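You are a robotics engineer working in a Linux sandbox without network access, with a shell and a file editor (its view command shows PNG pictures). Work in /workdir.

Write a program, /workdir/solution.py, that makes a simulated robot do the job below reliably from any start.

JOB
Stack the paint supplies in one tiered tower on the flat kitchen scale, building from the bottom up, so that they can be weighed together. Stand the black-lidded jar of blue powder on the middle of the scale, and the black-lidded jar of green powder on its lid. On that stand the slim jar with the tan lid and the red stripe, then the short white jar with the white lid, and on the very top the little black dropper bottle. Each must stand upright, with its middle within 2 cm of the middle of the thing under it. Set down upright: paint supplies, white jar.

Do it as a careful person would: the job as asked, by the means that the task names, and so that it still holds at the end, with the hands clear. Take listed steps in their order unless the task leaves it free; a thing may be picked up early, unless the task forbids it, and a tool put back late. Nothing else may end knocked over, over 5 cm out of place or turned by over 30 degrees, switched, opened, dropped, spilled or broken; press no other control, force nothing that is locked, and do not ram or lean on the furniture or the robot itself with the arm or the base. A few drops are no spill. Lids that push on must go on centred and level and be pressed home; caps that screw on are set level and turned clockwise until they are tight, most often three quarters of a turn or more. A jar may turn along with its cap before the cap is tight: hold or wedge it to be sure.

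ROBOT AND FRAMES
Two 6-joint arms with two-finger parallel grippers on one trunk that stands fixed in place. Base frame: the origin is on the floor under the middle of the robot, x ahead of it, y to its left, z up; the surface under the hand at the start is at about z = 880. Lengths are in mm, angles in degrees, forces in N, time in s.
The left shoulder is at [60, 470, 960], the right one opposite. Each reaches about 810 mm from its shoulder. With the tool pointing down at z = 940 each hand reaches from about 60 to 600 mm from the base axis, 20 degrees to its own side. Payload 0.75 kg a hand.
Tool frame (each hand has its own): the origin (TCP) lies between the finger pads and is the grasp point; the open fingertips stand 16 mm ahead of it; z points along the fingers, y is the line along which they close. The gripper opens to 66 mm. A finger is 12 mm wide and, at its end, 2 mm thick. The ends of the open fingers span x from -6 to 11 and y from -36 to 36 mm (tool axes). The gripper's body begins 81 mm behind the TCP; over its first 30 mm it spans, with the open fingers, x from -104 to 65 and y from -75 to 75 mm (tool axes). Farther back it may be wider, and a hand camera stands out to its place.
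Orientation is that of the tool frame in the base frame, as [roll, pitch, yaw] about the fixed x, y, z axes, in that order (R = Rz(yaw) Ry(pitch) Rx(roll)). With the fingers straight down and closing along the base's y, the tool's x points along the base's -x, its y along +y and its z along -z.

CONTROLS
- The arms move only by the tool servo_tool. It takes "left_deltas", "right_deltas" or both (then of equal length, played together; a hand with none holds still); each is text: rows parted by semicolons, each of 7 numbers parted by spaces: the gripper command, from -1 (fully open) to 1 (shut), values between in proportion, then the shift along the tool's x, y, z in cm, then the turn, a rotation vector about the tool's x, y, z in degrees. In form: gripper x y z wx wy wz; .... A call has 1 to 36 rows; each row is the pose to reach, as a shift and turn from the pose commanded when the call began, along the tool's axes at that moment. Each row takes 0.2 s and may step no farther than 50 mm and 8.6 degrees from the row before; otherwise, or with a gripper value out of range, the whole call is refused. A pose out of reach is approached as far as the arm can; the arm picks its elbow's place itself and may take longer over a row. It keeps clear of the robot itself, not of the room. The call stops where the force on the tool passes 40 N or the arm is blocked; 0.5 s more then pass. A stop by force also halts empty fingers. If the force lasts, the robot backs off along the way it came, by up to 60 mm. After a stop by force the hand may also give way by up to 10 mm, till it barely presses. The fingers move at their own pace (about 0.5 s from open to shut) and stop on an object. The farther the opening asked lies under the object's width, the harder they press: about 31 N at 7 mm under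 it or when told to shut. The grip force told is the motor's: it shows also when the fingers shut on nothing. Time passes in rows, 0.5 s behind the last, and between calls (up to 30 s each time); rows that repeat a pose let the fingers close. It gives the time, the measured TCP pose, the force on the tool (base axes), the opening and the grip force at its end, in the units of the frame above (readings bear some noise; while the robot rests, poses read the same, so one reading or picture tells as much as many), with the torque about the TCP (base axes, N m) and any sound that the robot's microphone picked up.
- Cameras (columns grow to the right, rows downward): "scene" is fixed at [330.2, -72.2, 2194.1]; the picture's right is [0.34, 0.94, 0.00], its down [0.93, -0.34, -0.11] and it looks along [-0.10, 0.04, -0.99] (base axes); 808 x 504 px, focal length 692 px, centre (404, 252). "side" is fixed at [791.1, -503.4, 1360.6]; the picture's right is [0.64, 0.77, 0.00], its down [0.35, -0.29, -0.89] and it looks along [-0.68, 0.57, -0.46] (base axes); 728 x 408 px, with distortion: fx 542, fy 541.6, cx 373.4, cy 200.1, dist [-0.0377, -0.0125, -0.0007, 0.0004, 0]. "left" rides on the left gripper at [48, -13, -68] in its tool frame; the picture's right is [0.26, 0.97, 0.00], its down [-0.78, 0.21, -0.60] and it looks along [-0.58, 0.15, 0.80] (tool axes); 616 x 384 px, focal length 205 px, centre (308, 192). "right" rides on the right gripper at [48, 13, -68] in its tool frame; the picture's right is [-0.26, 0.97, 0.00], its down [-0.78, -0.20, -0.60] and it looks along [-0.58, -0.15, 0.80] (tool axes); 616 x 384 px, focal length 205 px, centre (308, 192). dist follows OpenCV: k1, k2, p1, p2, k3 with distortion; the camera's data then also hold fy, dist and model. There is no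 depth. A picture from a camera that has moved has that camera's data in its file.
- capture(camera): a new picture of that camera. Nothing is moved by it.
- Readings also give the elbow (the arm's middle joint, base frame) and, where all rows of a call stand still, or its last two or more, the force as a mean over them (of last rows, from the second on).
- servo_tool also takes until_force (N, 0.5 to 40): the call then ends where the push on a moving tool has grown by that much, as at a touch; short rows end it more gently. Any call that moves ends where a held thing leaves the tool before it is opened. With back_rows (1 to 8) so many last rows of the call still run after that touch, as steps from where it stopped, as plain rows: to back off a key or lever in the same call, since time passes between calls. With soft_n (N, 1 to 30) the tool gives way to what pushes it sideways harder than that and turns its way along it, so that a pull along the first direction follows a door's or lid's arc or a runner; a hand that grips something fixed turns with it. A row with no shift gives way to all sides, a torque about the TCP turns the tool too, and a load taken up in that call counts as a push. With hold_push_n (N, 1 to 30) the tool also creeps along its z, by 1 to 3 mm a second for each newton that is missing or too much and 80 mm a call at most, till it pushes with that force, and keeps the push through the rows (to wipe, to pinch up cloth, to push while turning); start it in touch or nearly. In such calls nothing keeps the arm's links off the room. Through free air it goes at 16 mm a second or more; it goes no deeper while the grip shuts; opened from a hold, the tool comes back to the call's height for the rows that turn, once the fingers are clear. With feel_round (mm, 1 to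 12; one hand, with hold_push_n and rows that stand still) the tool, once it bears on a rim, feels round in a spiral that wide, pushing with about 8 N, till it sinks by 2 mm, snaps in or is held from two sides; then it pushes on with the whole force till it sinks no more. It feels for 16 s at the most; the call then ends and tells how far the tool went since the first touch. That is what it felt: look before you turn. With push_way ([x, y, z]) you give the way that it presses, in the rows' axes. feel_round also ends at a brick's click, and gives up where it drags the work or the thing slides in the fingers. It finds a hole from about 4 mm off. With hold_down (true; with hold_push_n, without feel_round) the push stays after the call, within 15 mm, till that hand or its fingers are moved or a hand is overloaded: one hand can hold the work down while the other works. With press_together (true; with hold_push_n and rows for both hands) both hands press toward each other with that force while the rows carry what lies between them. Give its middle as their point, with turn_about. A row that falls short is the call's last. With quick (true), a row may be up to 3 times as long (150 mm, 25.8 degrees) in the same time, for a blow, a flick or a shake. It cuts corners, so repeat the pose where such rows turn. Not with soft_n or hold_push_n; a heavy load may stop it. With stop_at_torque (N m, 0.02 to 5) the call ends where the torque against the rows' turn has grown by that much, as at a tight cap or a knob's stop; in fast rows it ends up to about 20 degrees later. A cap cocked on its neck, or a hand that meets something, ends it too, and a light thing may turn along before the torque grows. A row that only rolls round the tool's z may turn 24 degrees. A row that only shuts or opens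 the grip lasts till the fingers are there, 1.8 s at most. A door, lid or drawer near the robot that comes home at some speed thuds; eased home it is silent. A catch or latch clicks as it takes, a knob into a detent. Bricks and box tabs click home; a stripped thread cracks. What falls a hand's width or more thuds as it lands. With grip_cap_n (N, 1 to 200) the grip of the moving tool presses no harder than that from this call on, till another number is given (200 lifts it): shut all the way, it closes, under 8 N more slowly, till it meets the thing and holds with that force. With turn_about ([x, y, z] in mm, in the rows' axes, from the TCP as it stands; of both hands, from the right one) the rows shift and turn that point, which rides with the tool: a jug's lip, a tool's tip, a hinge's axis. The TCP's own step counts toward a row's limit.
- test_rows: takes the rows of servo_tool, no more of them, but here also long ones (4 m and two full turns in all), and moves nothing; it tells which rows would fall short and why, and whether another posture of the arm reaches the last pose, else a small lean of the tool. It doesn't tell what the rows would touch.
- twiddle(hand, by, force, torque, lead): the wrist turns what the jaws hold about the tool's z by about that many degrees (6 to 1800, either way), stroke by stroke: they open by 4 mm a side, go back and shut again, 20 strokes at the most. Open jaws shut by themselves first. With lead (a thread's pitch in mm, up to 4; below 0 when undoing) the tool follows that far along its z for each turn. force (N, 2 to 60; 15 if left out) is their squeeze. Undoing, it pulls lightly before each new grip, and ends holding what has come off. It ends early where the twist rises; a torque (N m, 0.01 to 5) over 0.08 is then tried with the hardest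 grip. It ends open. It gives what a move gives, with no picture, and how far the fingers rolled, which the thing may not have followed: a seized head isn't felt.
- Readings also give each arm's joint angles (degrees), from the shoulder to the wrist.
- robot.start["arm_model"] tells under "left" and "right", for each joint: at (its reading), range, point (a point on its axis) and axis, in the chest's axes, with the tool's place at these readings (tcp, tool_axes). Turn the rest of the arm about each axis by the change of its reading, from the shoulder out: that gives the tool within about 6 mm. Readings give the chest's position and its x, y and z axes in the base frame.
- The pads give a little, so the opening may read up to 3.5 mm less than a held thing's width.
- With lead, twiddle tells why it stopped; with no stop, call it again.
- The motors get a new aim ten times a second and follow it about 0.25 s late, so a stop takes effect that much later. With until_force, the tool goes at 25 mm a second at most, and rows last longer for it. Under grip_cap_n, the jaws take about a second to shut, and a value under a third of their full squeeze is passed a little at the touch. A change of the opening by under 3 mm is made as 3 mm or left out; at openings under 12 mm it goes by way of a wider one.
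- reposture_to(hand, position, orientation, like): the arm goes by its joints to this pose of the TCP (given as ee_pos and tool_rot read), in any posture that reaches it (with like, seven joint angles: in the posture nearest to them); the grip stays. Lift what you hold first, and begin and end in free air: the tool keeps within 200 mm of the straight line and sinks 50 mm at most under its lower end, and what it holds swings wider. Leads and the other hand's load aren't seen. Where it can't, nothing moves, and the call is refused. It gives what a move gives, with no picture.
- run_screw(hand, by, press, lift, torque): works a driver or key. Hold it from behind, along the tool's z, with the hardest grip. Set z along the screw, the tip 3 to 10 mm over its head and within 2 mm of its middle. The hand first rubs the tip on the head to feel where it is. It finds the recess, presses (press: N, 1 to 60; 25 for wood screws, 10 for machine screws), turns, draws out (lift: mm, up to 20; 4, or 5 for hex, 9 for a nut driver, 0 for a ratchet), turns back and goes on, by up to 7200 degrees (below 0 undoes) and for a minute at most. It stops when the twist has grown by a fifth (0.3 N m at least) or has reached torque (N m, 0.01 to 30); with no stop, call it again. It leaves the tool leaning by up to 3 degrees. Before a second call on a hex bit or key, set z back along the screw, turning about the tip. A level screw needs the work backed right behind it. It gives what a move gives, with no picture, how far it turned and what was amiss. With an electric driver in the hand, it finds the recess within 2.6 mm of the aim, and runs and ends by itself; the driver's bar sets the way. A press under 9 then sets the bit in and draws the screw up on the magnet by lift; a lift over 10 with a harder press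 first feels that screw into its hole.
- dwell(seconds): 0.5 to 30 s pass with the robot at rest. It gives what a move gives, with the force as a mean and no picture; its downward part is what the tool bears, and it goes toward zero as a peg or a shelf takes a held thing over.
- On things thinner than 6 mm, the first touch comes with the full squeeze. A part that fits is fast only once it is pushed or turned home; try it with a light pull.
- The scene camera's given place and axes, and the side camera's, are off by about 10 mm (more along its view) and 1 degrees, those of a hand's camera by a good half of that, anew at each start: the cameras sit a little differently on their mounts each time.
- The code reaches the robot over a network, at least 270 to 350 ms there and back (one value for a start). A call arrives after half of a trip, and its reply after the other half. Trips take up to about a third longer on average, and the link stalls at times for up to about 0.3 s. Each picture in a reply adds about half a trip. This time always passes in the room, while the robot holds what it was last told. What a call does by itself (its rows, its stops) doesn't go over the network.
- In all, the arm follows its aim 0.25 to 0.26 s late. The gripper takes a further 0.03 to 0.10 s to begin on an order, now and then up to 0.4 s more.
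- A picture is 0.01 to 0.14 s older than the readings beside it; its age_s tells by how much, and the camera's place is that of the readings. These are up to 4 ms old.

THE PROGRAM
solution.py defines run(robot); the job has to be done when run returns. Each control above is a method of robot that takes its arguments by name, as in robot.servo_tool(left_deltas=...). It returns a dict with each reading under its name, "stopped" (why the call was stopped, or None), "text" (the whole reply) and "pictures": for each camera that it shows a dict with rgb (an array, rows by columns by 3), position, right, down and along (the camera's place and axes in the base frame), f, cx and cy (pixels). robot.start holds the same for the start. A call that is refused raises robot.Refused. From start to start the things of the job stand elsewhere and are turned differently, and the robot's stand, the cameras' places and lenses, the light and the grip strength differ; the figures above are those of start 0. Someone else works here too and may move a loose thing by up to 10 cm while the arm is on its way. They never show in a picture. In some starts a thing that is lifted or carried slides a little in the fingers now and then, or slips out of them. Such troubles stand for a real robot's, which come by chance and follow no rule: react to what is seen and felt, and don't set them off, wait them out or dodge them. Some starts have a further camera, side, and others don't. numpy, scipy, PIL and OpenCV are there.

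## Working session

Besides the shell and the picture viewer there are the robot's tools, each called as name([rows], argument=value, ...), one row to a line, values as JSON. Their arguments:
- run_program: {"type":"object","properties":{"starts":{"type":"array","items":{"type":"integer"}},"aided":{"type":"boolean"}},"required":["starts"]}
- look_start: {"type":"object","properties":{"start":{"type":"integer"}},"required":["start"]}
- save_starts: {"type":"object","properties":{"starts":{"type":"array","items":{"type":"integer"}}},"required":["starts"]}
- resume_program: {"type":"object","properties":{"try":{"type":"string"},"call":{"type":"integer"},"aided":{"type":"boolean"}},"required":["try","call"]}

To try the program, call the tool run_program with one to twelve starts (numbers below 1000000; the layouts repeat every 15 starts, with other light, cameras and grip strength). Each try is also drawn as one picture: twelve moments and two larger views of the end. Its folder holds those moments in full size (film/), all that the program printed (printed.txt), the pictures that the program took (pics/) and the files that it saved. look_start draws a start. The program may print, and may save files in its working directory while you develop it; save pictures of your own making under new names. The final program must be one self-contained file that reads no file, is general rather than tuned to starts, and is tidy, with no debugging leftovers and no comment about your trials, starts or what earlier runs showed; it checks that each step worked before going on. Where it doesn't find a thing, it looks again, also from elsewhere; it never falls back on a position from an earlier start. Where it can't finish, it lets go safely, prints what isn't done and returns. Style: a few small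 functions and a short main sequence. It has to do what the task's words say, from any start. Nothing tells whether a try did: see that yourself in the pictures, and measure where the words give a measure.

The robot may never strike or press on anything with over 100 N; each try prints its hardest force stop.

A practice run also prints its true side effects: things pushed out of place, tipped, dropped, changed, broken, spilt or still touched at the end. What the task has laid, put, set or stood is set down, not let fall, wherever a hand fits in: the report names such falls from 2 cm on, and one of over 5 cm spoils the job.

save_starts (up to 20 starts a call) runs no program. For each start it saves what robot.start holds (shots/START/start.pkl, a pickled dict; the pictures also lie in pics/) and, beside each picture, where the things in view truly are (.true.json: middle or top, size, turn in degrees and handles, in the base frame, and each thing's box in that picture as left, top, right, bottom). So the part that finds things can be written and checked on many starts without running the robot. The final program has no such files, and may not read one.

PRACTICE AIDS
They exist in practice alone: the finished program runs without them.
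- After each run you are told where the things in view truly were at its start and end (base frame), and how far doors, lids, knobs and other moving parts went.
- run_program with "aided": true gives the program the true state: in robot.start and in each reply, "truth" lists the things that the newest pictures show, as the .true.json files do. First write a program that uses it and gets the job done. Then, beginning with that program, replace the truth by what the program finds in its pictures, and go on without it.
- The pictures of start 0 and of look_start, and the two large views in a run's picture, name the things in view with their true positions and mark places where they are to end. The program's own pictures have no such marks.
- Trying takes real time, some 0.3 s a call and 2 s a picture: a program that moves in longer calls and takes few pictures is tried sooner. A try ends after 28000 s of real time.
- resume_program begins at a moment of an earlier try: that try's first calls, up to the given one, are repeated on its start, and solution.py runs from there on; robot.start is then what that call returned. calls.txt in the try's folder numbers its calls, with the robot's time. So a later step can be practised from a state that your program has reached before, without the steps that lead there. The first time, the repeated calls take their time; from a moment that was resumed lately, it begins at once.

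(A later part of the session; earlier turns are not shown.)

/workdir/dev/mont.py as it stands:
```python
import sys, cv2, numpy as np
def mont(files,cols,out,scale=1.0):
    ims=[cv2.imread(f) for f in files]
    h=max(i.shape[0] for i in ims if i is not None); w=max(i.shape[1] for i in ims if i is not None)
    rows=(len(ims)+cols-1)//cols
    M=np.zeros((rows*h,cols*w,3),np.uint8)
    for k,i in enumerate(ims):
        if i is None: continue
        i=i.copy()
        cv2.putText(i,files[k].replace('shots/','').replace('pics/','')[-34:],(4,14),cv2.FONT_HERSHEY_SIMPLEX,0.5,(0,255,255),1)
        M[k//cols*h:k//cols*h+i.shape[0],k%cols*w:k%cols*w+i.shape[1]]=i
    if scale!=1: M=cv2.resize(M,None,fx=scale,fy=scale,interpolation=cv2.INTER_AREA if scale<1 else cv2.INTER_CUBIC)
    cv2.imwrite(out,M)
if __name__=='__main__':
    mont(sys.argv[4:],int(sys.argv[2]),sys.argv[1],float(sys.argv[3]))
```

```bash
cd /workdir; cat > dev/explore2.py <<'E'
import numpy as np, pickle, time, os
from scipy.spatial.transform import Rotation as Ro
np.set_printoptions(precision=1,suppress=True,linewidth=200)
SH={'left':np.array([60,470,960.]),'right':np.array([60,-470,960.])}
def frame(az,al):
    az,al=np.radians([az,al])
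    z=np.array([np.cos(az)*np.cos(al),np.sin(az)*np.cos(al),-np.sin(al)])
    y=np.array([-np.sin(az),np.cos(az),0])
    return np.column_stack([np.cross(y,z),y,z])
def radial(h,p): return np.degrees(np.arctan2(p[1]-SH[h][1],p[0]-SH[h][0]))
def pose(r,h): return np.array(r[h+'_ee_pos']),Ro.from_euler('xyz',r[h+'_tool_rot'],degrees=True).as_matrix()
def run(robot):
    log=[dict(robot.start,tag='start')]; st={'r':robot.start}
    def go(h,p,al,daz=0):
        p=np.array(p,float); R=frame(radial(h,p)+daz,al)
        like=list(st['r'][h+'_joint angles']); like[4]=0; like[6]=0
        try: st['r']=robot.reposture_to(hand=h,position=list(p),orientation=list(Ro.from_matrix(R).as_euler('xyz',degrees=True)),like=like)
        except robot.Refused as e: print('refused',p,al,e); return False
        return True
    def step(h,dp,g=-1):
        q,Q=pose(st['r'],h); d=Q.T@np.array(dp,float)
        st['r']=robot.servo_tool(**{h+'_deltas':'%g %.2f %.2f %.2f 0 0 0'%(g,*(d/10))})
    def snap(cam,tag):
        r=robot.capture(camera=cam); log.append(dict(st['r'],pictures=r['pictures'],truth=r['truth'],tag=tag))
    go('right',(200,-500,1150),60); go('left',(200,450,1150),60)
    snap('scene','park')
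    for h,s in (('left',1),('right',-1)):
        for p,al,daz in [((200,400,1150),60,0),((200,400,1100),80,0),((230,330,1060),45,0),((230,330,1060),30,0),((260,250,1100),60,0),((260,180,1100),45,0),((260,180,1100),70,0),((260,180,1100),60,25),((260,180,1100),60,-25),((300,100,1080),55,0),((300,100,1170),45,0),((330,50,1060),50,0),((200,120,1100),60,0),((350,250,1100),70,0),((200,400,1100),20,0)]:
            if go(h,(p[0],s*p[1],p[2]),al,s*daz): snap(h,'pose')
        go(h,(260,s*180,1100),65)
        for dp in [(20,0,0),(20,0,0),(-20,0,0),(-20,0,0),(0,20,0),(0,20,0),(0,-20,0),(0,-20,0),(0,0,20),(0,0,20),(0,0,-20),(0,0,-20)]:
            step(h,dp); snap(h,'step')
        go(h,(200,s*450,1100),80)
        for g in (-0.5,0,0.5,1,-1):
            step(h,(0,0,0),g); step(h,(0,0,0),g); snap(h,'grip'); print(g,st['r'][h+'_opening'],st['r'][h+'_grasp_force'])
        go(h,(200,s*450,1150),60)
    for r in log:
        for p in r['pictures'].values(): p['rgb']=np.array(p['rgb'])
    pickle.dump(log,open('log.pkl','wb'))
E
cp dev/explore2.py solution.py
```

```text
(no output)
```

run_program(starts=[0,5], aided=true)

```text
start 0: the program ran to its end; ended at 137 s after 145 calls; force stops 0; side effects: none; picture: runs/003_start0/film.png
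truly, at the start (base frame, mm): powder paint jar middle [292.0, 265.0, 923.0], turned 95.0 degrees; kitchen scale middle [343.0, -24.0, 889.0], turned -105.0 degrees; powder paint jar middle [397.0, -263.0, 923.0], turned -108.0 degrees; lid middle [292.0, 265.0, 962.0], turned 95.0 degrees; pigment jar middle [271.0, -280.0, 921.0], turned 112.0 degrees; lid middle [397.0, -263.0, 962.0], turned -108.0 degrees; glitter jar middle [460.0, 120.0, 897.0], turned -90.0 degrees; lid middle [271.0, -280.0, 962.0], turned 112.0 degrees; scent dropper middle [400.0, 230.0, 902.0], turned -90.0 degrees; lid middle [460.0, 120.0, 913.0], turned -90.0 degrees; kitchen scale tare button middle [246.0, -55.0, 899.0], slid to -0.0 (shut 0.0, open 2.0); dropper cap middle [400.0, 230.0, 928.0], turned -90.0 degrees; gas valve knob middle [610.0, -282.0, 1076.0], turned to 90.0 degrees (shut 0.0, open 180.0); igniter button middle [612.0, -319.0, 1096.0], slid to -0.0 (shut 0.0, open 5.0); gas torch middle [619.0, -312.0, 1109.0], turned -75.0 degrees; jig middle [582.0, -114.0, 889.0], turned -76.0 degrees
truly, at the end (base frame, mm): powder paint jar middle [292.0, 265.0, 923.0], turned 95.0 degrees; kitchen scale middle [343.0, -24.0, 889.0], turned -105.0 degrees; powder paint jar middle [397.0, -263.0, 923.0], turned -108.0 degrees; lid middle [292.0, 265.0, 962.0], turned 95.0 degrees; pigment jar middle [271.0, -280.0, 921.0], turned 112.0 degrees; lid middle [397.0, -263.0, 962.0], turned -108.0 degrees; glitter jar middle [460.0, 120.0, 897.0], turned -90.0 degrees; lid middle [271.0, -280.0, 962.0], turned 112.0 degrees; scent dropper middle [400.0, 230.0, 902.0], turned -90.0 degrees; lid middle [460.0, 120.0, 913.0], turned -90.0 degrees; dropper cap middle [400.0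, 230.0, 928.0], turned -90.0 degrees; teaspoon middle [485.0, -570.0, 887.0], turned -82.0 degrees; skirt collar pack middle [533.0, 445.0, 897.0], turned -89.0 degrees; skirt collar pack middle [534.0, 396.0, 897.0], turned -89.0 degrees; skirt collar pack middle [535.0, 346.0, 897.0], turned -89.0 degrees; igniter button middle [612.0, -319.0, 1096.0], slid to -0.0 (shut 0.0, open 5.0)
truly, parts that move: kitchen scale tare button slides from 0 (shut) to 2 (open) mm: -0 at the start, -0 to -0 on the way, -0 at the end; gas valve knob turns from 0 (shut) to 180 (open) degrees: 90 at the start, 90 to 90 on the way, 90 at the end; igniter button slides from 0 (shut) to 5 (open) mm: -0 at the start, -0 to -0 on the way, -0 at the end; forceps ring handle turns from 0 (shut) to 24 (open) degrees: 0 at the start, 0 to 0 on the way, 0 at the end; bead box lid turns from 0 (shut) to 110 (open) degrees: -0 at the start, -0 to -0 on the way, -0 at the end; powder box latch turns from 0 (shut) to 115 (open) degrees: 115 at the start, 115 to 115 on the way, 115 at the end
refused [ 200.  400. 1100.] 20 it found no way there; nothing moved
-0.5 49.9 0.0
0 32.9 0.2
0.5 17.0 0.1
1 0.0 24.3
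-1 66.0 0.1
refused [ 200. -400. 1100.] 20 it found no way there; nothing moved
-0.5 49.9 0.1
0 32.9 0.0
0.5 17.0 0.1
1 0.0 24.8
-1 66.0 0.1

start 5: the program ran to its end; ended at 145 s after 145 calls; force stops 0; side effects: none; picture: runs/003_start5/film.png
truly, at the start (base frame, mm): powder paint jar middle [336.0, 262.0, 923.0], turned 176.0 degrees; kitchen scale middle [364.0, -8.0, 889.0], turned 89.0 degrees; powder paint jar middle [424.0, -168.0, 923.0], turned -165.0 degrees; lid middle [336.0, 262.0, 962.0], turned 176.0 degrees; pigment jar middle [335.0, -220.0, 921.0], turned -170.0 degrees; lid middle [424.0, -168.0, 962.0], turned -165.0 degrees; glitter jar middle [460.0, 170.0, 897.0], turned -90.0 degrees; lid middle [335.0, -220.0, 962.0], turned -170.0 degrees; scent dropper middle [400.0, 280.0, 902.0], turned -90.0 degrees; lid middle [460.0, 170.0, 913.0], turned -90.0 degrees; dropper cap middle [400.0, 280.0, 928.0], turned -90.0 degrees; kitchen scale tare button middle [451.0, 46.0, 899.0], slid to -0.0 (shut 0.0, open 2.0); gas valve knob middle [611.0, -232.0, 1076.0], turned to 90.0 degrees (shut 0.0, open 180.0); igniter button middle [612.0, -269.0, 1096.0], slid to -0.0 (shut 0.0, open 5.0); gas torch middle [619.0, -262.0, 1109.0], turned -75.0 degrees; locking forceps middle [544.0, 42.0, 886.0], turned -76.0 degrees
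truly, at the end (base frame, mm): powder paint jar middle [336.0, 262.0, 923.0], turned 176.0 degrees; kitchen scale middle [364.0, -8.0, 889.0], turned 89.0 degrees; powder paint jar middle [424.0, -168.0, 923.0], turned -165.0 degrees; lid middle [336.0, 262.0, 962.0], turned 176.0 degrees; pigment jar middle [335.0, -220.0, 921.0], turned -170.0 degrees; lid middle [424.0, -168.0, 962.0], turned -165.0 degrees; glitter jar middle [460.0, 170.0, 897.0], turned -90.0 degrees; lid middle [335.0, -220.0, 962.0], turned -170.0 degrees; scent dropper middle [400.0, 280.0, 902.0], turned -90.0 degrees; lid middle [460.0, 170.0, 913.0], turned -90.0 degrees; dropper cap middle [400.0, 280.0, 928.0], turned -90.0 degrees; teaspoon middle [485.0, -520.0, 887.0], turned -82.0 degrees; skirt collar pack middle [534.0, 446.0, 897.0], turned -89.0 degrees; jig middle [532.0, -500.0, 887.0], turned -85.0 degrees; skirt collar pack middle [533.0, 495.0, 897.0], turned -89.0 degrees; skirt collar pack middle [535.0, 396.0, 897.0], turned -89.0 degrees
truly, parts that move: kitchen scale tare button slides from 0 (shut) to 2 (open) mm: -0 at the start, -0 to -0 on the way, -0 at the end; gas valve knob turns from 0 (shut) to 180 (open) degrees: 90 at the start, 90 to 90 on the way, 90 at the end; igniter button slides from 0 (shut) to 5 (open) mm: -0 at the start, -0 to -0 on the way, -0 at the end; forceps ring handle turns from 0 (shut) to 24 (open) degrees: 0 at the start, 0 to 0 on the way, 0 at the end; powder box latch turns from 0 (shut) to 115 (open) degrees: 115 at the start, 115 to 115 on the way, 115 at the end; bead box lid turns from 0 (shut) to 110 (open) degrees: -0 at the start, -0 to -0 on the way, -0 at the end
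refused [ 200.  400. 1100.] 20 it found no way there; nothing moved
-0.5 49.9 0.2
0 32.9 0.0
0.5 17.0 0.1
1 0.0 18.5
-1 65.5 0.0
refused [ 200. -400. 1100.] 20 it found no way there; nothing moved
-0.5 49.9 0.1
0 32.9 0.1
0.5 17.0 0.1
1 0.0 18.1
-1 65.5 0.0
```

```bash
cd /workdir; cat > dev/truecam.py <<'E'
import pickle, sys, numpy as np
from scipy.spatial.transform import Rotation as Ro
from scipy.optimize import least_squares
np.set_printoptions(precision=1,suppress=True,linewidth=200)
A=np.linspace(0,2*np.pi,72,endpoint=False)
def ring(c,r,z): return np.c_[c[0]+r*np.cos(A),c[1]+r*np.sin(A),np.full(len(A),z)]
def shape(t):
    n=t['name']; c=t['centre']
    if t.get('tilt',0)>2: return None
    if n=='lid': return np.vstack([ring(c,t['size'][0]/2,z) for z in t['foot_top_z']])
    if n=='kitchen scale tare button': return np.vstack([ring(c,9,z) for z in (898,900.5)])
    if n=='kitchen scale':
        y=np.radians(t['yaw']); Rm=np.array([[np.cos(y),-np.sin(y)],[np.sin(y),np.cos(y)]]); r=20
        P=np.c_[np.sign(np.cos(A+.01))*(85-r)+r*np.cos(A),np.sign(np.sin(A+.01))*(110-r)+r*np.sin(A)]@Rm.T+c[:2]
        return np.vstack([np.c_[P,np.full(len(A),z)] for z in (884,898)])
    if n=='scent dropper': return np.vstack([ring(c,11,881),ring(c,11,912)])
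    if n=='dropper cap': return np.vstack([ring(c,9.3,919),ring(c,9.3,927),ring(c,3.5,938)])
    if n=='powder paint jar': return np.vstack([ring(c,28,884),ring(c,25,880),ring(c,28,940)])
    if n=='pigment jar': return np.vstack([ring(c,20,883),ring(c,20,945)])
    if n=='glitter jar': return np.vstack([ring(c,19.5,883),ring(c,19.5,900)])
def camR(p): return np.column_stack([p['right'],p['down'],p['along']])
def fit(p,truth):
    items=[(shape(t),np.array(t['box'],float),t['name']) for t in truth if 'box' in t]
    items=[i for i in items if i[0] is not None]
    R0=Ro.from_matrix(camR(p)).as_matrix(); H,W=p['rgb'].shape[:2]
    def res(x):
        R=Ro.from_rotvec(x[:3],degrees=True).as_matrix()@R0; c=p['position']+x[3:]
        out=[]
        for P,b,n in items:
            X=(P-c)@R; z=np.maximum(X[:,2],5); u=X[:,0]/z*p['f']+p['cx']; v=X[:,1]/z*p['f']+p['cy']
            e=np.array([u.min(),v.min(),u.max(),v.max()])-b
            ok=np.array([b[0]>1,b[1]>1,b[2]<W-2,b[3]<H-2]).all()
            out.append(e*ok*(1 if n in('lid','kitchen scale tare button','dropper cap') else .5))
        return np.concatenate(out+[x[3:]/100])
    x=np.zeros(6)
    for fs in (10,3,1,.6): x=least_squares(res,x,loss='cauchy',f_scale=fs).x
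    r=res(x)[:-3]; 
    return x,int(((np.abs(r)<1)&(r!=0)).sum()),int((r!=0).sum())
if __name__=='__main__':
    log=pickle.load(open(sys.argv[1],'rb'))
    print(type(log[2]['truth']), list(log[2]['truth'])[:2])
E
python3 dev/truecam.py runs/003_start0/log.pkl | cut -c1-900
```

```text
<class 'list'> [{'name': 'powder paint jar', 'centre': [292.0, 265.0, 923.0], 'size': [56.0, 56.0, 86.0], 'yaw': 95.0, 'tilt': 0, 'foot_top_z': [880.0, 966.0]}, {'name': 'kitchen scale', 'centre': [343.0, -24.0, 889.0], 'size': [170.0, 220.0, 18.0], 'yaw': -105.0, 'tilt': 0, 'foot_top_z': [880.0, 898.0]}]
```

```bash
cd /workdir; ls runs/003_start0/pics | head -20; python3 -c "
import pickle
log=pickle.load(open('runs/003_start0/log.pkl','rb'))
for r in log[:4]: print(r['tag'],[(t['name'],[k for k in t if k not in('name','centre','size','yaw','tilt','foot_top_z')]) for t in r['truth']][:6])
"; python3 dev/mont.py dev/m4.png 3 0.8 $(ls runs/003_start0/pics/*_left.png | sed -n '2,13p')
```

```text
000_left.json
000_left.png
000_right.json
000_right.png
000_scene.json
000_scene.png
000_side.json
000_side.png
003_scene.json
003_scene.png
005_left.json
005_left.png
007_left.json
007_left.png
010_left.json
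010_left.png
012_left.json
012_left.png
014_left.json
014_left.png
start [('powder paint jar', []), ('kitchen scale', []), ('powder paint jar', []), ('lid', []), ('pigment jar', []), ('lid', [])]
park [('powder paint jar', []), ('kitchen scale', []), ('powder paint jar', []), ('lid', []), ('pigment jar', []), ('lid', [])]
pose [('powder paint jar', []), ('kitchen scale', []), ('powder paint jar', []), ('lid', []), ('pigment jar', []), ('lid', [])]
pose [('powder paint jar', []), ('kitchen scale', []), ('powder paint jar', []), ('lid', []), ('pigment jar', []), ('lid', [])]
```

View /workdir/dev/m4.png

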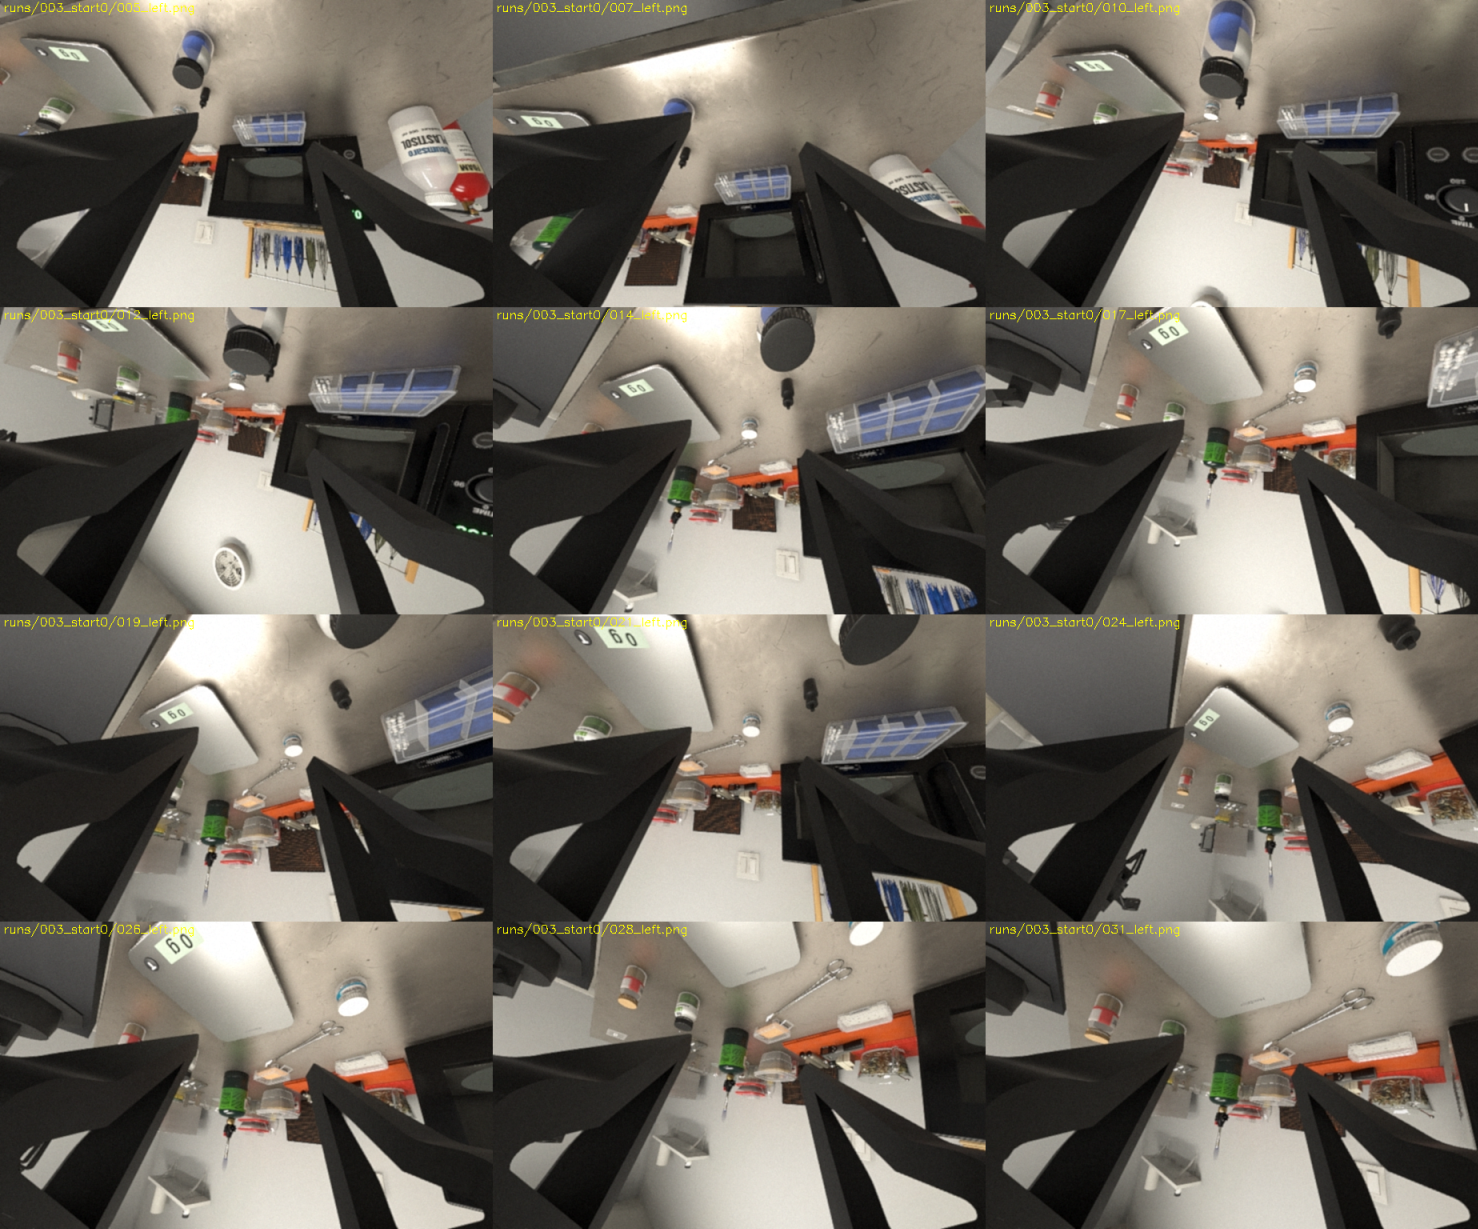

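```bash
cd /workdir; cat > dev/sfm.py <<'E'
import pickle, sys, numpy as np, cv2, itertools
from scipy.spatial.transform import Rotation as Ro
from scipy.optimize import least_squares
from scipy.sparse import lil_matrix, coo_matrix
import scipy.sparse as sp, scipy.sparse.linalg as spl
np.set_printoptions(precision=1,suppress=True,linewidth=200)
def camR(p): return Ro.from_matrix(np.column_stack([p['right'],p['down'],p['along']])).as_matrix()
log=pickle.load(open(sys.argv[1],'rb'))
V=[(h,r,r['pictures'][h]) for r in log for h in('left','right') if h in r['pictures'] and r[h+'_opening']>60]
masks={}
for h in('left','right'):
    mx=np.percentile([cv2.cvtColor(p['rgb'],cv2.COLOR_RGB2GRAY) for hh,r,p in V if hh==h],85,axis=0)
    masks[h]=cv2.erode((mx>75).astype(np.uint8),np.ones((9,9)))
sift=cv2.SIFT_create(contrastThreshold=0.015)
F=[]
for h,r,p in V:
    g=cv2.cvtColor(p['rgb'],cv2.COLOR_RGB2GRAY)
    k,d=sift.detectAndCompute(g,masks[h]); F.append((np.array([q.pt for q in k])+0.25,d))
bf=cv2.BFMatcher(); par={}
def find(a):
    while par.setdefault(a,a)!=a: a=par[a]
    return a
Rs=[camR(p) for _,_,p in V]; Cs=[np.array(p['position']) for _,_,p in V]
def ray(i,uv): 
    d=np.c_[(uv-[308,192])/205,np.ones(len(uv))]@Rs[i].T; return d/np.linalg.norm(d,axis=1)[:,None]
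K=np.array([[205,0,308],[0,205,192],[0,0,1.]])
for i,j in itertools.combinations(range(len(V)),2):
    m=[a for a,b in bf.knnMatch(F[i][1],F[j][1],k=2) if a.distance<.7*b.distance]
    if len(m)<15: continue
    a=F[i][0][[q.queryIdx for q in m]]; b=F[j][0][[q.trainIdx for q in m]]
    E,inl=cv2.findEssentialMat(a,b,K,cv2.RANSAC,.999,0.8)
    if inl is None or inl.sum()<15: continue
    for q,ok in zip(m,inl.ravel()):
        if ok: par[find((i,q.queryIdx))]=find((j,q.trainIdx))
T={}
for a in list(par): T.setdefault(find(a),[]).append(a)
obs=[];X=[]
for t in T.values():
    if len(t)<4 or len({i for i,_ in t})<len(t): continue
    A=np.zeros((3,3));b=np.zeros(3);ds=[]
    for i,k in t:
        d=ray(i,F[i][0][k][None])[0]; M=np.eye(3)-np.outer(d,d); A+=M;b+=M@Cs[i];ds.append(d)
    if np.linalg.eigvalsh(A)[0]<0.004*len(t): continue
    x=np.linalg.solve(A,b)
    if min((x-Cs[i])@d/np.linalg.norm(x-Cs[i]) for (i,k),d in zip(t,ds))<.98: continue
    for i,k in t: obs.append((i,len(X),*F[i][0][k]))
    X.append(x)
obs=np.array(obs); X=np.array(X); I=obs[:,0].astype(int); J=obs[:,1].astype(int); n=len(V)
print(len(X),len(obs),np.bincount(I))
R=np.array(Rs); C=np.array(Cs); R0=R.copy(); C0=C.copy()
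def skew(v): 
    S=np.zeros(v.shape+(3,)); S[:,0,1]=-v[:,2];S[:,0,2]=v[:,1];S[:,1,0]=v[:,2];S[:,1,2]=-v[:,0];S[:,2,0]=-v[:,1];S[:,2,1]=v[:,0]; return S
for it,sc in enumerate([10]*4+[3]*4+[1]*6+[.5]*12):
    D=X[J]-C[I]; P=np.einsum('nij,ni->nj',R[I],D); z=np.maximum(P[:,2],20)
    e=P[:,:2]/z[:,None]*205+[308,192]-obs[:,2:]
    w=1/np.sqrt(1+(e**2).sum(1)/sc**2)/.4
    dP=np.zeros((len(z),2,3)); dP[:,0,0]=dP[:,1,1]=205/z; dP[:,:,2]=-P[:,:2]*205/z[:,None]**2
    dX=dP@R[I].transpose(0,2,1)*w[:,None,None]; dW=dX@skew(D)
    blocks=np.concatenate([dW,-dX,dX],2); cols=np.c_[6*I[:,None]+np.arange(6),6*n+3*J[:,None]+np.arange(3)]
    Jm=coo_matrix((blocks.ravel(),(np.repeat(np.arange(2*len(z)),9),np.repeat(cols,2,0).ravel())),shape=(2*len(z),6*n+3*len(X))).tocsr()
    pr=np.r_[np.tile([1/.1]*3+[1/30]*3,n),np.full(3*len(X),1e-3)]
    p0=np.r_[np.c_[Ro.from_matrix(R@R0.transpose(0,2,1)).as_rotvec(),C-C0].ravel(),np.zeros(3*len(X))]
    dx=spl.spsolve((Jm.T@Jm+sp.diags(pr**2)).tocsc(),-(Jm.T@(e*w[:,None]).ravel())-pr**2*p0)
    c=dx[:6*n].reshape(n,6); R=Ro.from_rotvec(c[:,:3]).as_matrix()@R; C=C+c[:,3:]; X=X+dx[6*n:].reshape(-1,3)
print('median err',np.median(np.linalg.norm(e,axis=1))*100/100, (np.linalg.norm(e,axis=1)<1).mean())
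pickle.dump(dict(V=V,R=R,C=C,X=X,cnt=np.bincount(I,np.linalg.norm(e,axis=1)<1,n)),open(sys.argv[2],'wb'))
for i,(h,r,p) in enumerate(V):
    Q=Ro.from_euler('xyz',r[h+'_tool_rot'],degrees=True).as_matrix()
    print(h[0],r['tag'],np.array(r[h+'_joint angles'])[[0,1,3,4,5,6]],'rot(tool)',Q.T@Ro.from_matrix(R[i]@R0[i].T).as_rotvec(degrees=True),'pos(tool)',Q.T@(C[i]-C0[i]))
E
time python3 dev/sfm.py runs/003_start0/log.pkl dev/sfm0.pkl
```

```text
284 2445 [ 0  5 11 20 34 27 58 50 47 60 35 32 35 27 32 51 43 54 50 46 47 60 49 51 44 46 56 48  5 27 19 24 30 60 57 56 73 41 38 45 31 48 48 63 60 65 63 53 53 60 64 53 62 60 62  7]
median err 0.258521756194858 0.8699386503067484
l start [ 59.7  12.9  58.2   0.  109.5  59.6] rot(tool) [0. 0. 0.] pos(tool) [0. 0. 0.]
r start [ 49.9   8.3  64.5   0.  107.8  49.9] rot(tool) [2.6 0.1 0.1] pos(tool) [ 7.2 10.  -0.3]
l pose [ 26.4 -55.  117.1  -0.3  88.1   0.3] rot(tool) [-1.7  2.3 -0.5] pos(tool) [ -4.6  10.6 -14.4]
l pose [ 26.8 -45.  118.8  -0.1  95.2   0.2] rot(tool) [-1.7  2.5 -0.4] pos(tool) [ -1.   11.5 -11. ]
l pose [ 39.  -56.5 141.5   0.4  51.2  -0.4] rot(tool) [-0.2  2.2  0.8] pos(tool) [ 1.   6.8 -6.4]
l pose [ 39.1 -65.8 151.4   1.   35.7  -0.9] rot(tool) [0.4 2.1 0.9] pos(tool) [ 0.3  5.5 -6.3]
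l pose [ 47.7 -31.  117.1  -0.1  64.3   0.1] rot(tool) [-0.4  2.1  0.5] pos(tool) [-4.1  3.9 -3.4]
l pose [ 55.4 -28.2 120.2  -0.5  43.4   0.3] rot(tool) [0.5 1.9 0.8] pos(tool) [-5.8 -0.6 -0.7]
l pose [ 55.4 -14.1 100.7   0.1  74.   -0.2] rot(tool) [-0.5  1.9  0.3] pos(tool) [-7.   0.9 -3.5]
l pose [ 64.2 -16.3 106.  -17.1  67.5  37. ] rot(tool) [-0.4  0.9  0.8] pos(tool) [-10.2  -3.9  -3.4]
l pose [ 46.6 -16.2 106.2  17.1  67.5 -36.8] rot(tool) [0.7 2.5 0.1] pos(tool) [-0.2  3.4 -1.7]
l pose [ 56.9  -6.1 101.    0.3  51.7  -0.5] rot(tool) [0.2 2.  0.8] pos(tool) [-9.6 -3.1  4.9]
l pose [56.9 -8.8 92.9  0.2 53.7 -0.4] rot(tool) [0.1 1.7 0.3] pos(tool) [-12.5  -2.5   4.7]
l pose [57.1  2.8 95.5 -0.2 42.3 -0.1] rot(tool) [0.2 2.1 0.8] pos(tool) [-11.4 -10.3  10.5]
l pose [ 68.  -13.7 103.8  -0.1  61.3   0. ] rot(tool) [0.1 1.4 0.5] pos(tool) [-7.6 -5.2 -1.6]
l pose [ 37.4 -11.9  98.6   0.   74.   -0.2] rot(tool) [-1.1  2.3  0.5] pos(tool) [-9.4  4.9  1.6]
l step [ 52.3 -14.9 102.7   1.4  68.6  -3.6] rot(tool) [-0.3  2.   0.4] pos(tool) [-6.6  1.8 -1.6]
l step [ 49.1 -12.5 100.5   2.9  68.6  -7. ] rot(tool) [-0.3  2.2  0.4] pos(tool) [-6.8  3.1 -0.3]
l step [ 51.7 -12.9 101.3   1.8  68.6  -4.1] rot(tool) [-0.3  2.   0.4] pos(tool) [-6.9  1.5 -0.8]
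l step [ 55.1 -15.3 103.5   0.3  68.6  -0.5] rot(tool) [-0.4  1.9  0.5] pos(tool) [-6.6  0.4 -2.3]
l step [ 53.1 -18.4 106.3   1.1  68.6  -2.7] rot(tool) [-0.4  2.   0.5] pos(tool) [-5.6  1.8 -1.8]
l step [ 50.3 -21.4 108.8   2.3  69.1  -5.7] rot(tool) [-0.5  2.1  0.4] pos(tool) [-4.3  2.7 -2.5]
l step [ 52.5 -20.3 107.5   1.4  69.1  -3.3] rot(tool) [-0.4  2.   0.4] pos(tool) [-5.5  1.7 -3.1]
l step [ 55.1 -17.3 104.9   0.2  68.5  -0.4] rot(tool) [-0.3  1.9  0.4] pos(tool) [-6.5  1.  -2.8]
l step [ 55.3 -17.  101.    0.1  71.7  -0.2] rot(tool) [-0.4  1.9  0.3] pos(tool) [-7.6  1.8 -3.8]
l step [ 55.3 -16.5  96.6   0.1  75.6  -0.2] rot(tool) [-0.4  1.9  0. ] pos(tool) [-8.9  2.3 -4.5]
l step [ 55.3 -16.4  99.4   0.1  72.7  -0.2] rot(tool) [-0.5  1.9  0.2] pos(tool) [-8.4  1.1 -3.7]
l step [ 55.3 -16.4 103.5   0.1  68.9  -0.2] rot(tool) [-0.3  1.9  0.4] pos(tool) [-7.1  0.7 -2.7]
l grip [  7.9 -46.7 120.1   0.1  97.3  -0.2] rot(tool) [-3.4  1.9 -0.5] pos(tool) [ 5.   7.6 -8.7]
r pose [ 26.3 -54.8 117.2   0.1  88.3   0. ] rot(tool) [ 3.   1.  -2.5] pos(tool) [-3.3  0.1 -8.5]
r pose [ 26.6 -44.9 118.7   0.   95.2   0. ] rot(tool) [ 3.1  1.1 -1.6] pos(tool) [ 5.  -0.4 -4.7]
r pose [ 39.  -56.5 141.6   0.6  51.   -0.6] rot(tool) [ 2.2  1.3 -3.8] pos(tool) [-0.4  0.1 -8. ]
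r pose [ 39.8 -65.9 151.4   0.2  35.4  -0.2] rot(tool) [ 1.6  1.  -4.6] pos(tool) [-4.8 -0.4 -9.8]
r pose [ 47.4 -31.  117.1  -0.5  64.3   0.4] rot(tool) [ 2.2  1.8 -2.7] pos(tool) [2.  3.5 0.1]
r pose [ 55.1 -28.2 120.2   0.2  43.4  -0.2] rot(tool) [ 1.4  2.  -3.3] pos(tool) [0.9 4.8 2.2]
r pose [ 55.6 -14.2 100.8  -0.1  74.    0.1] rot(tool) [ 1.7  1.9 -1.9] pos(tool) [2.1 4.3 8. ]
r pose [ 64.4 -16.3 105.9 -17.3  67.5  37.1] rot(tool) [ 1.7  0.7 -3.1] pos(tool) [3.6 3.1 6. ]
r pose [ 46.4 -16.4 106.   17.3  67.6 -37. ] rot(tool) [ 1.   3.3 -1.5] pos(tool) [1.7 5.2 5.9]
r pose [ 56.7  -6.2 101.1   0.6  51.5  -0.7] rot(tool) [ 1.5  2.  -2.8] pos(tool) [6.  2.5 9.7]
r pose [56.9 -8.8 92.7  0.2 53.8 -0.5] rot(tool) [ 1.4  2.1 -3. ] pos(tool) [1.3 2.2 9.6]
r pose [57.2  2.8 95.6  0.  42.2 -0.4] rot(tool) [ 1.2  2.  -3.1] pos(tool) [ 9.8  0.8 10. ]
r pose [ 67.8 -13.8 103.8   0.2  61.3  -0.1] rot(tool) [ 1.   2.1 -2.1] pos(tool) [0.1 6.2 9.8]
r pose [ 37.5 -11.7  98.4  -0.2  74.2   0.1] rot(tool) [ 2.8  1.7 -2.3] pos(tool) [ 4.7 -0.6  4.3]
r step [ 52.3 -15.  102.8   1.1  68.5  -3.5] rot(tool) [ 1.9  2.1 -2.2] pos(tool) [2.7 3.9 7.1]
r step [ 49.3 -12.7 100.6   2.5  68.5  -6.7] rot(tool) [ 2.   2.2 -2.2] pos(tool) [3.5 3.5 7.3]
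r step [ 51.9 -13.5 101.9   1.6  68.4  -4. ] rot(tool) [ 1.9  2.1 -2.1] pos(tool) [2.7 4.1 7.2]
r step [ 55.2 -15.7 103.9   0.1  68.3  -0.4] rot(tool) [ 1.7  2.  -2.2] pos(tool) [2.4 4.4 7. ]
r step [ 57.6 -14.1 101.9  -1.1  68.3   2.1] rot(tool) [ 1.7  1.9 -2.2] pos(tool) [2.  4.7 8.4]
r step [ 59.7 -10.9  98.7  -2.   68.3   4.4] rot(tool) [ 1.6  1.8 -2.2] pos(tool) [2.4 4.2 9.6]
r step [ 58.1 -12.3 100.6  -1.4  68.3   2.8] rot(tool) [ 1.7  1.8 -2.2] pos(tool) [2.7 4.6 8.7]
r step [ 55.9 -15.6 103.8  -0.5  68.3   0.4] rot(tool) [ 1.7  2.  -2.2] pos(tool) [2.2 4.5 7. ]
r step [ 55.6 -15.7 100.9  -0.3  71.9   0.1] rot(tool) [ 1.8  2.  -2.1] pos(tool) [1.  4.9 7.3]
r step [ 55.6 -15.7  96.7  -0.3  75.6   0. ] rot(tool) [ 1.8  1.8 -2. ] pos(tool) [0.3 5.2 7.6]
r step [ 55.6 -15.7  99.8  -0.3  72.5   0. ] rot(tool) [ 1.8  2.  -2.1] pos(tool) [0.9 5.  7.3]
r step [ 55.6 -15.8 104.   -0.2  68.6  -0.1] rot(tool) [ 1.8  2.  -2.2] pos(tool) [2.2 4.5 6.9]
r grip [  8.5 -46.9 120.1  -0.2  97.3   0.2] rot(tool) [ 3.6 -0.  -1.8] pos(tool) [ 2.3 -7.7 -1.7]
real	0m30.110s
user	0m38.257s
sys	0m0.584s
```

```bash
cd /workdir; python3 dev/sfm.py runs/003_start5/log.pkl dev/sfm5.pkl > /dev/null; cat > dev/kin.py <<'E'
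import pickle, sys, numpy as np
from scipy.spatial.transform import Rotation as Ro
from scipy.optimize import least_squares
np.set_printoptions(precision=1,suppress=True,linewidth=200)
S=pickle.load(open(sys.argv[1],'rb')); start=pickle.load(open(sys.argv[2],'rb'))
J=[0,1,3,4,5,6]
def chain(h,q):
    m=start['arm_model'][h]; R=np.eye(3); t=np.zeros(3); ax=[];pt=[]
    for j in J:
        a=np.array(m['axis'][j]); a/=np.linalg.norm(a); p=np.array(m['point'][j])+[0,0,960]
        ax.append(R@a); pt.append(R@p+t)
        Q=Ro.from_rotvec(a*(q[j]-m['at'][j]),degrees=True).as_matrix()
        t=R@(p-Q@p)+t; R=R@Q
    return np.array(ax),np.array(pt)
D=[]
for i,(h,r,p) in enumerate(S['V']):
    if S['cnt'][i]<22: continue
    ax,pt=chain(h,r[h+'_joint angles']); tcp=np.array(r[h+'_ee_pos'])
    Q=Ro.from_euler('xyz',r[h+'_tool_rot'],degrees=True).as_matrix()
    R0=Ro.from_matrix(np.column_stack([p['right'],p['down'],p['along']])).as_matrix()
    ms=[(0.8,(pt[1]+pt[2])/2,2),(0.7,(pt[2]+pt[4])/2,3),(0.9,(pt[4]+tcp)/2,6)]
    tau=np.array([sum(np.cross((c-pt[k])/1000,[0,0,-9.8*m])@ax[k] for m,c,last in ms if k<last) for k in range(6)])
    D.append(dict(h=h,ax=ax,pt=pt,Q=Q,R0=R0,C0=np.array(p['position']),R=S['R'][i],C=S['C'][i],tau=tau,q=np.array(r[h+'_joint angles'])[J],tag=r['tag'],tcp=tcp))
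def run(mode):
    def res(x,raw=False):
        G=Ro.from_rotvec(x[:3],degrees=True).as_matrix(); out=[]
        for d in D:
            y=x[7:][:24] if d['h']=='left' else x[7:][24:]
            dq=np.radians(y[:6]+(y[12:18]*d['tau'] if mode>0 else 0)+(y[18:24]*np.radians(d['q']) if mode>1 else 0))
            w=dq@d['ax']+d['Q']@np.radians(y[6:9]); dp=dq@np.cross(d['ax'],d['C0']-d['pt'])+d['Q']@y[9:12]
            C=G@(d['C']-[300,0,1100])*(1+x[6]/100)+[300,0,1100]+x[3:6]
            out.append(np.r_[d['Q'].T@Ro.from_matrix(G@d['R']@(Ro.from_rotvec(w).as_matrix()@d['R0']).T).as_rotvec(degrees=True)/.1,d['Q'].T@(C-d['C0']-dp)/.5])
        if raw: return np.array(out)*([.1]*3+[.5]*3)
        return np.r_[np.ravel(out),x[7:]/np.tile([2]*6+[.6]*3+[5]*3+[1]*6+[1]*6,2)]
    x=least_squares(res,np.zeros(55),loss='soft_l1').x
    r=res(x,True); print('mode',mode,'gauge',x[:7],'rms',np.round(np.sqrt((r**2).mean(0))*10)/10, 'med',np.median(abs(r),0)*10)
    for y in (x[7:31],x[31:]): print('  off',y[:6],'mount',y[6:12],'sag*10',y[12:18]*10,'gain',y[18:])
    return r
for m in (0,1,2): r=run(m)
E
python3 dev/kin.py dev/sfm0.pkl shots/0/start.pkl; python3 dev/kin.py dev/sfm5.pkl shots/5/start.pkl
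```

```text
mode 0 gauge [ 2.6 -0.6  1.2  7.1  3.1 -3.6 -2.7] rms [0.2 0.1 0.3 1.5 0.9 1.4] med [1.  0.4 0.4 4.8 3.1 3.8]
  off [ 0.3  3.1 -3.6 -3.1  2.3  1.2] mount [ 0.1  1.7 -0.  -3.9 -4.5 -5.4] sag*10 [-0.  0.  0. -0.  0.  0.] gain [-0.  0.  0. -0. -0.  0.]
  off [-0.   0.9  1.7 -1.7 -3.2 -2. ] mount [-1.2  0.  -0.2 -3.1  2.6 11.3] sag*10 [0. 0. 0. 0. 0. 0.] gain [0. 0. 0. 0. 0. 0.]
mode 1 gauge [ 2.7 -0.8  0.9  8.1  0.3 -5.  -2.6] rms [0.2 0.1 0.3 1.6 0.8 0.7] med [0.8 0.5 0.4 5.5 4.  2.4]
  off [  0.5   2.9 -14.7  -3.2   2.7   1.1] mount [ 0.   2.3 -0.  -3.1 -3.9 -2.8] sag*10 [ -0.    1.3  26.6 -12.8 -23.2   0.3] gain [ 0. -0.  0. -0.  0. -0.]
  off [-0.2  0.3  3.7 -1.9 -3.  -2. ] mount [-1.1 -0.7 -0.2 -3.5  2.5 11.4] sag*10 [ 0.   0.7 -3.5 15.9  0.3  0.1] gain [0. 0. 0. 0. 0. 0.]
mode 2 gauge [ 2.1 -0.7  1.2  7.5  0.1 -5.9 -2.5] rms [0.2 0.1 0.2 0.8 0.8 0.7] med [0.9 0.5 0.4 3.5 3.3 2.7]
  off [-0.   2.3 -6.9 -2.9  1.5  1.1] mount [ 0.1  1.7 -0.  -1.6 -5.7  1.6] sag*10 [-0.   3.  -2.4  0.3  2.9  0.2] gain [ 0.2  0.5  2.1 -0.1  0.7 -1.3]
  off [ 0.7  1.6  2.1 -2.  -2.6 -2.1] mount [-1.1 -0.2 -0.1 -3.2  1.3  9. ] sag*10 [ 0.  -1.8  4.6  3.5 -4.8  0. ] gain [-0.7  0.8 -1.  -0.4 -0.3  0.4]
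mode 0 gauge [-0.8  1.1 -0.4  4.   1.4 -0.4 -0.3] rms [0. 0. 0. 0. 0. 0.] med [0. 0. 0. 0. 0. 0.]
  off [-0. -0. -0.  0. -0.  0.] mount [ 0. -0. -0. -0.  0. -0.] sag*10 [0. 0. 0. 0. 0. 0.] gain [0. 0. 0. 0. 0. 0.]
  off [0. 0. 0. 0. 0. 0.] mount [0. 0. 0. 0. 0. 0.] sag*10 [0. 0. 0. 0. 0. 0.] gain [0. 0. 0. 0. 0. 0.]
mode 1 gauge [-0.8  1.1 -0.4  4.   1.4 -0.4 -0.3] rms [0. 0. 0. 0. 0. 0.] med [0. 0. 0. 0. 0. 0.]
  off [-0. -0. -0.  0. -0.  0.] mount [ 0. -0. -0. -0.  0. -0.] sag*10 [ 0. -0. -0.  0. -0.  0.] gain [0. 0. 0. 0. 0. 0.]
  off [0. 0. 0. 0. 0. 0.] mount [0. 0. 0. 0. 0. 0.] sag*10 [0. 0. 0. 0. 0. 0.] gain [0. 0. 0. 0. 0. 0.]
mode 2 gauge [-0.8  1.1 -0.4  4.   1.4 -0.4 -0.3] rms [0. 0. 0. 0. 0. 0.] med [0. 0. 0. 0. 0. 0.]
  off [-0. -0. -0.  0. -0.  0.] mount [ 0. -0. -0. -0.  0. -0.] sag*10 [-0. -0. -0.  0. -0.  0.] gain [-0.  0. -0.  0. -0. -0.]
  off [0. 0. 0. 0. 0. 0.] mount [0. 0. 0. 0. 0. 0.] sag*10 [0. 0. 0. 0. 0. 0.] gain [0. 0. 0. 0. 0. 0.]
```

```bash
cd /workdir; python3 dev/sfm.py runs/003_start5/log.pkl dev/sfm5.pkl | head -4;  python3 dev/mont.py dev/m4.png 2 1 $(ls runs/003_start5/pics/*_right.png | sed -n '4p;7p;29p;32p') runs/003_start{0,5}/pics/003_scene.png
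```

```text
95 663 [ 0  0 15 20 25 20 24 20 13 19  9  8 18 11 10 24 11 15 10 13 13 14 16 17 10 16 13  8  4  5  6  3  2 17 11  9 19 11  8 13  3 11  9 10 15 12  9 13 13 11 14 12 10 11 10]
median err 0.19386333926336385 0.8778280542986425
l start [ 59.6  11.6  59.9   0.  109.   59.6] rot(tool) [0. 0. 0.] pos(tool) [0. 0. 0.]
r start [ 60.3  21.   46.2   0.  113.7  60.3] rot(tool) [0. 0. 0.] pos(tool) [0. 0. 0.]
```

View /workdir/dev/m4.png

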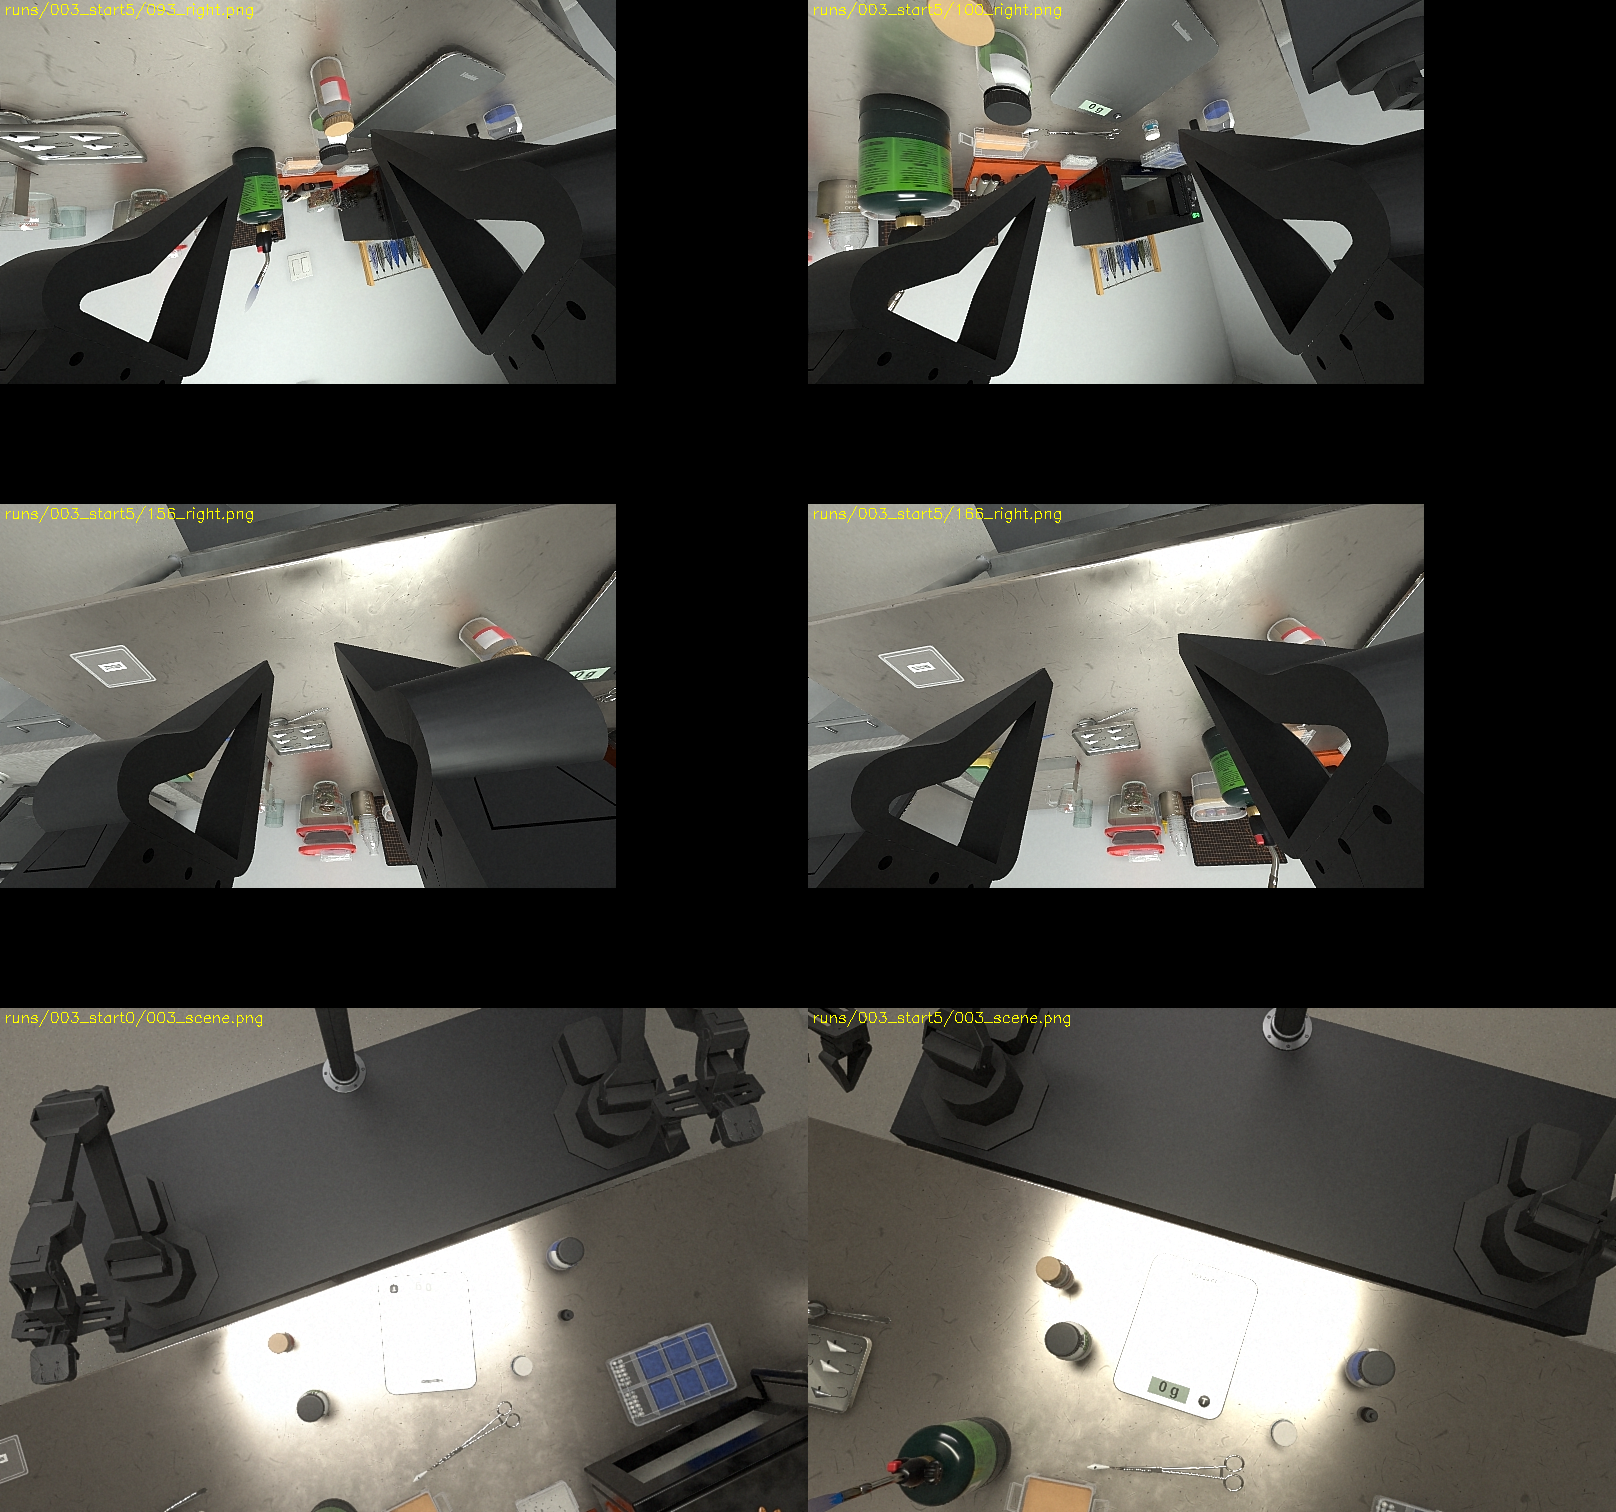

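```bash
cd /workdir; python3 - <<'E'
import pickle, cv2, numpy as np
rows=[]
for s,h in ((5,'left'),(5,'right'),(0,'right')):
    log=pickle.load(open(f'runs/003_start{s}/log.pkl','rb'))
    G=[r for r in log if r['tag']=='grip' and h in r['pictures']]
    row=[]
    for r in (G[4],G[1],G[3]):
        im=r['pictures'][h]['rgb'][105:225,205:405,::-1]
        im=(255*(im/255.)**0.5).astype(np.uint8)
        row.append(cv2.resize(im,None,fx=2.6,fy=2.6,interpolation=cv2.INTER_CUBIC))
    rows.append(np.hstack(row))
cv2.imwrite('dev/z.png',np.vstack(rows))
E
```

```text
(no output)
```

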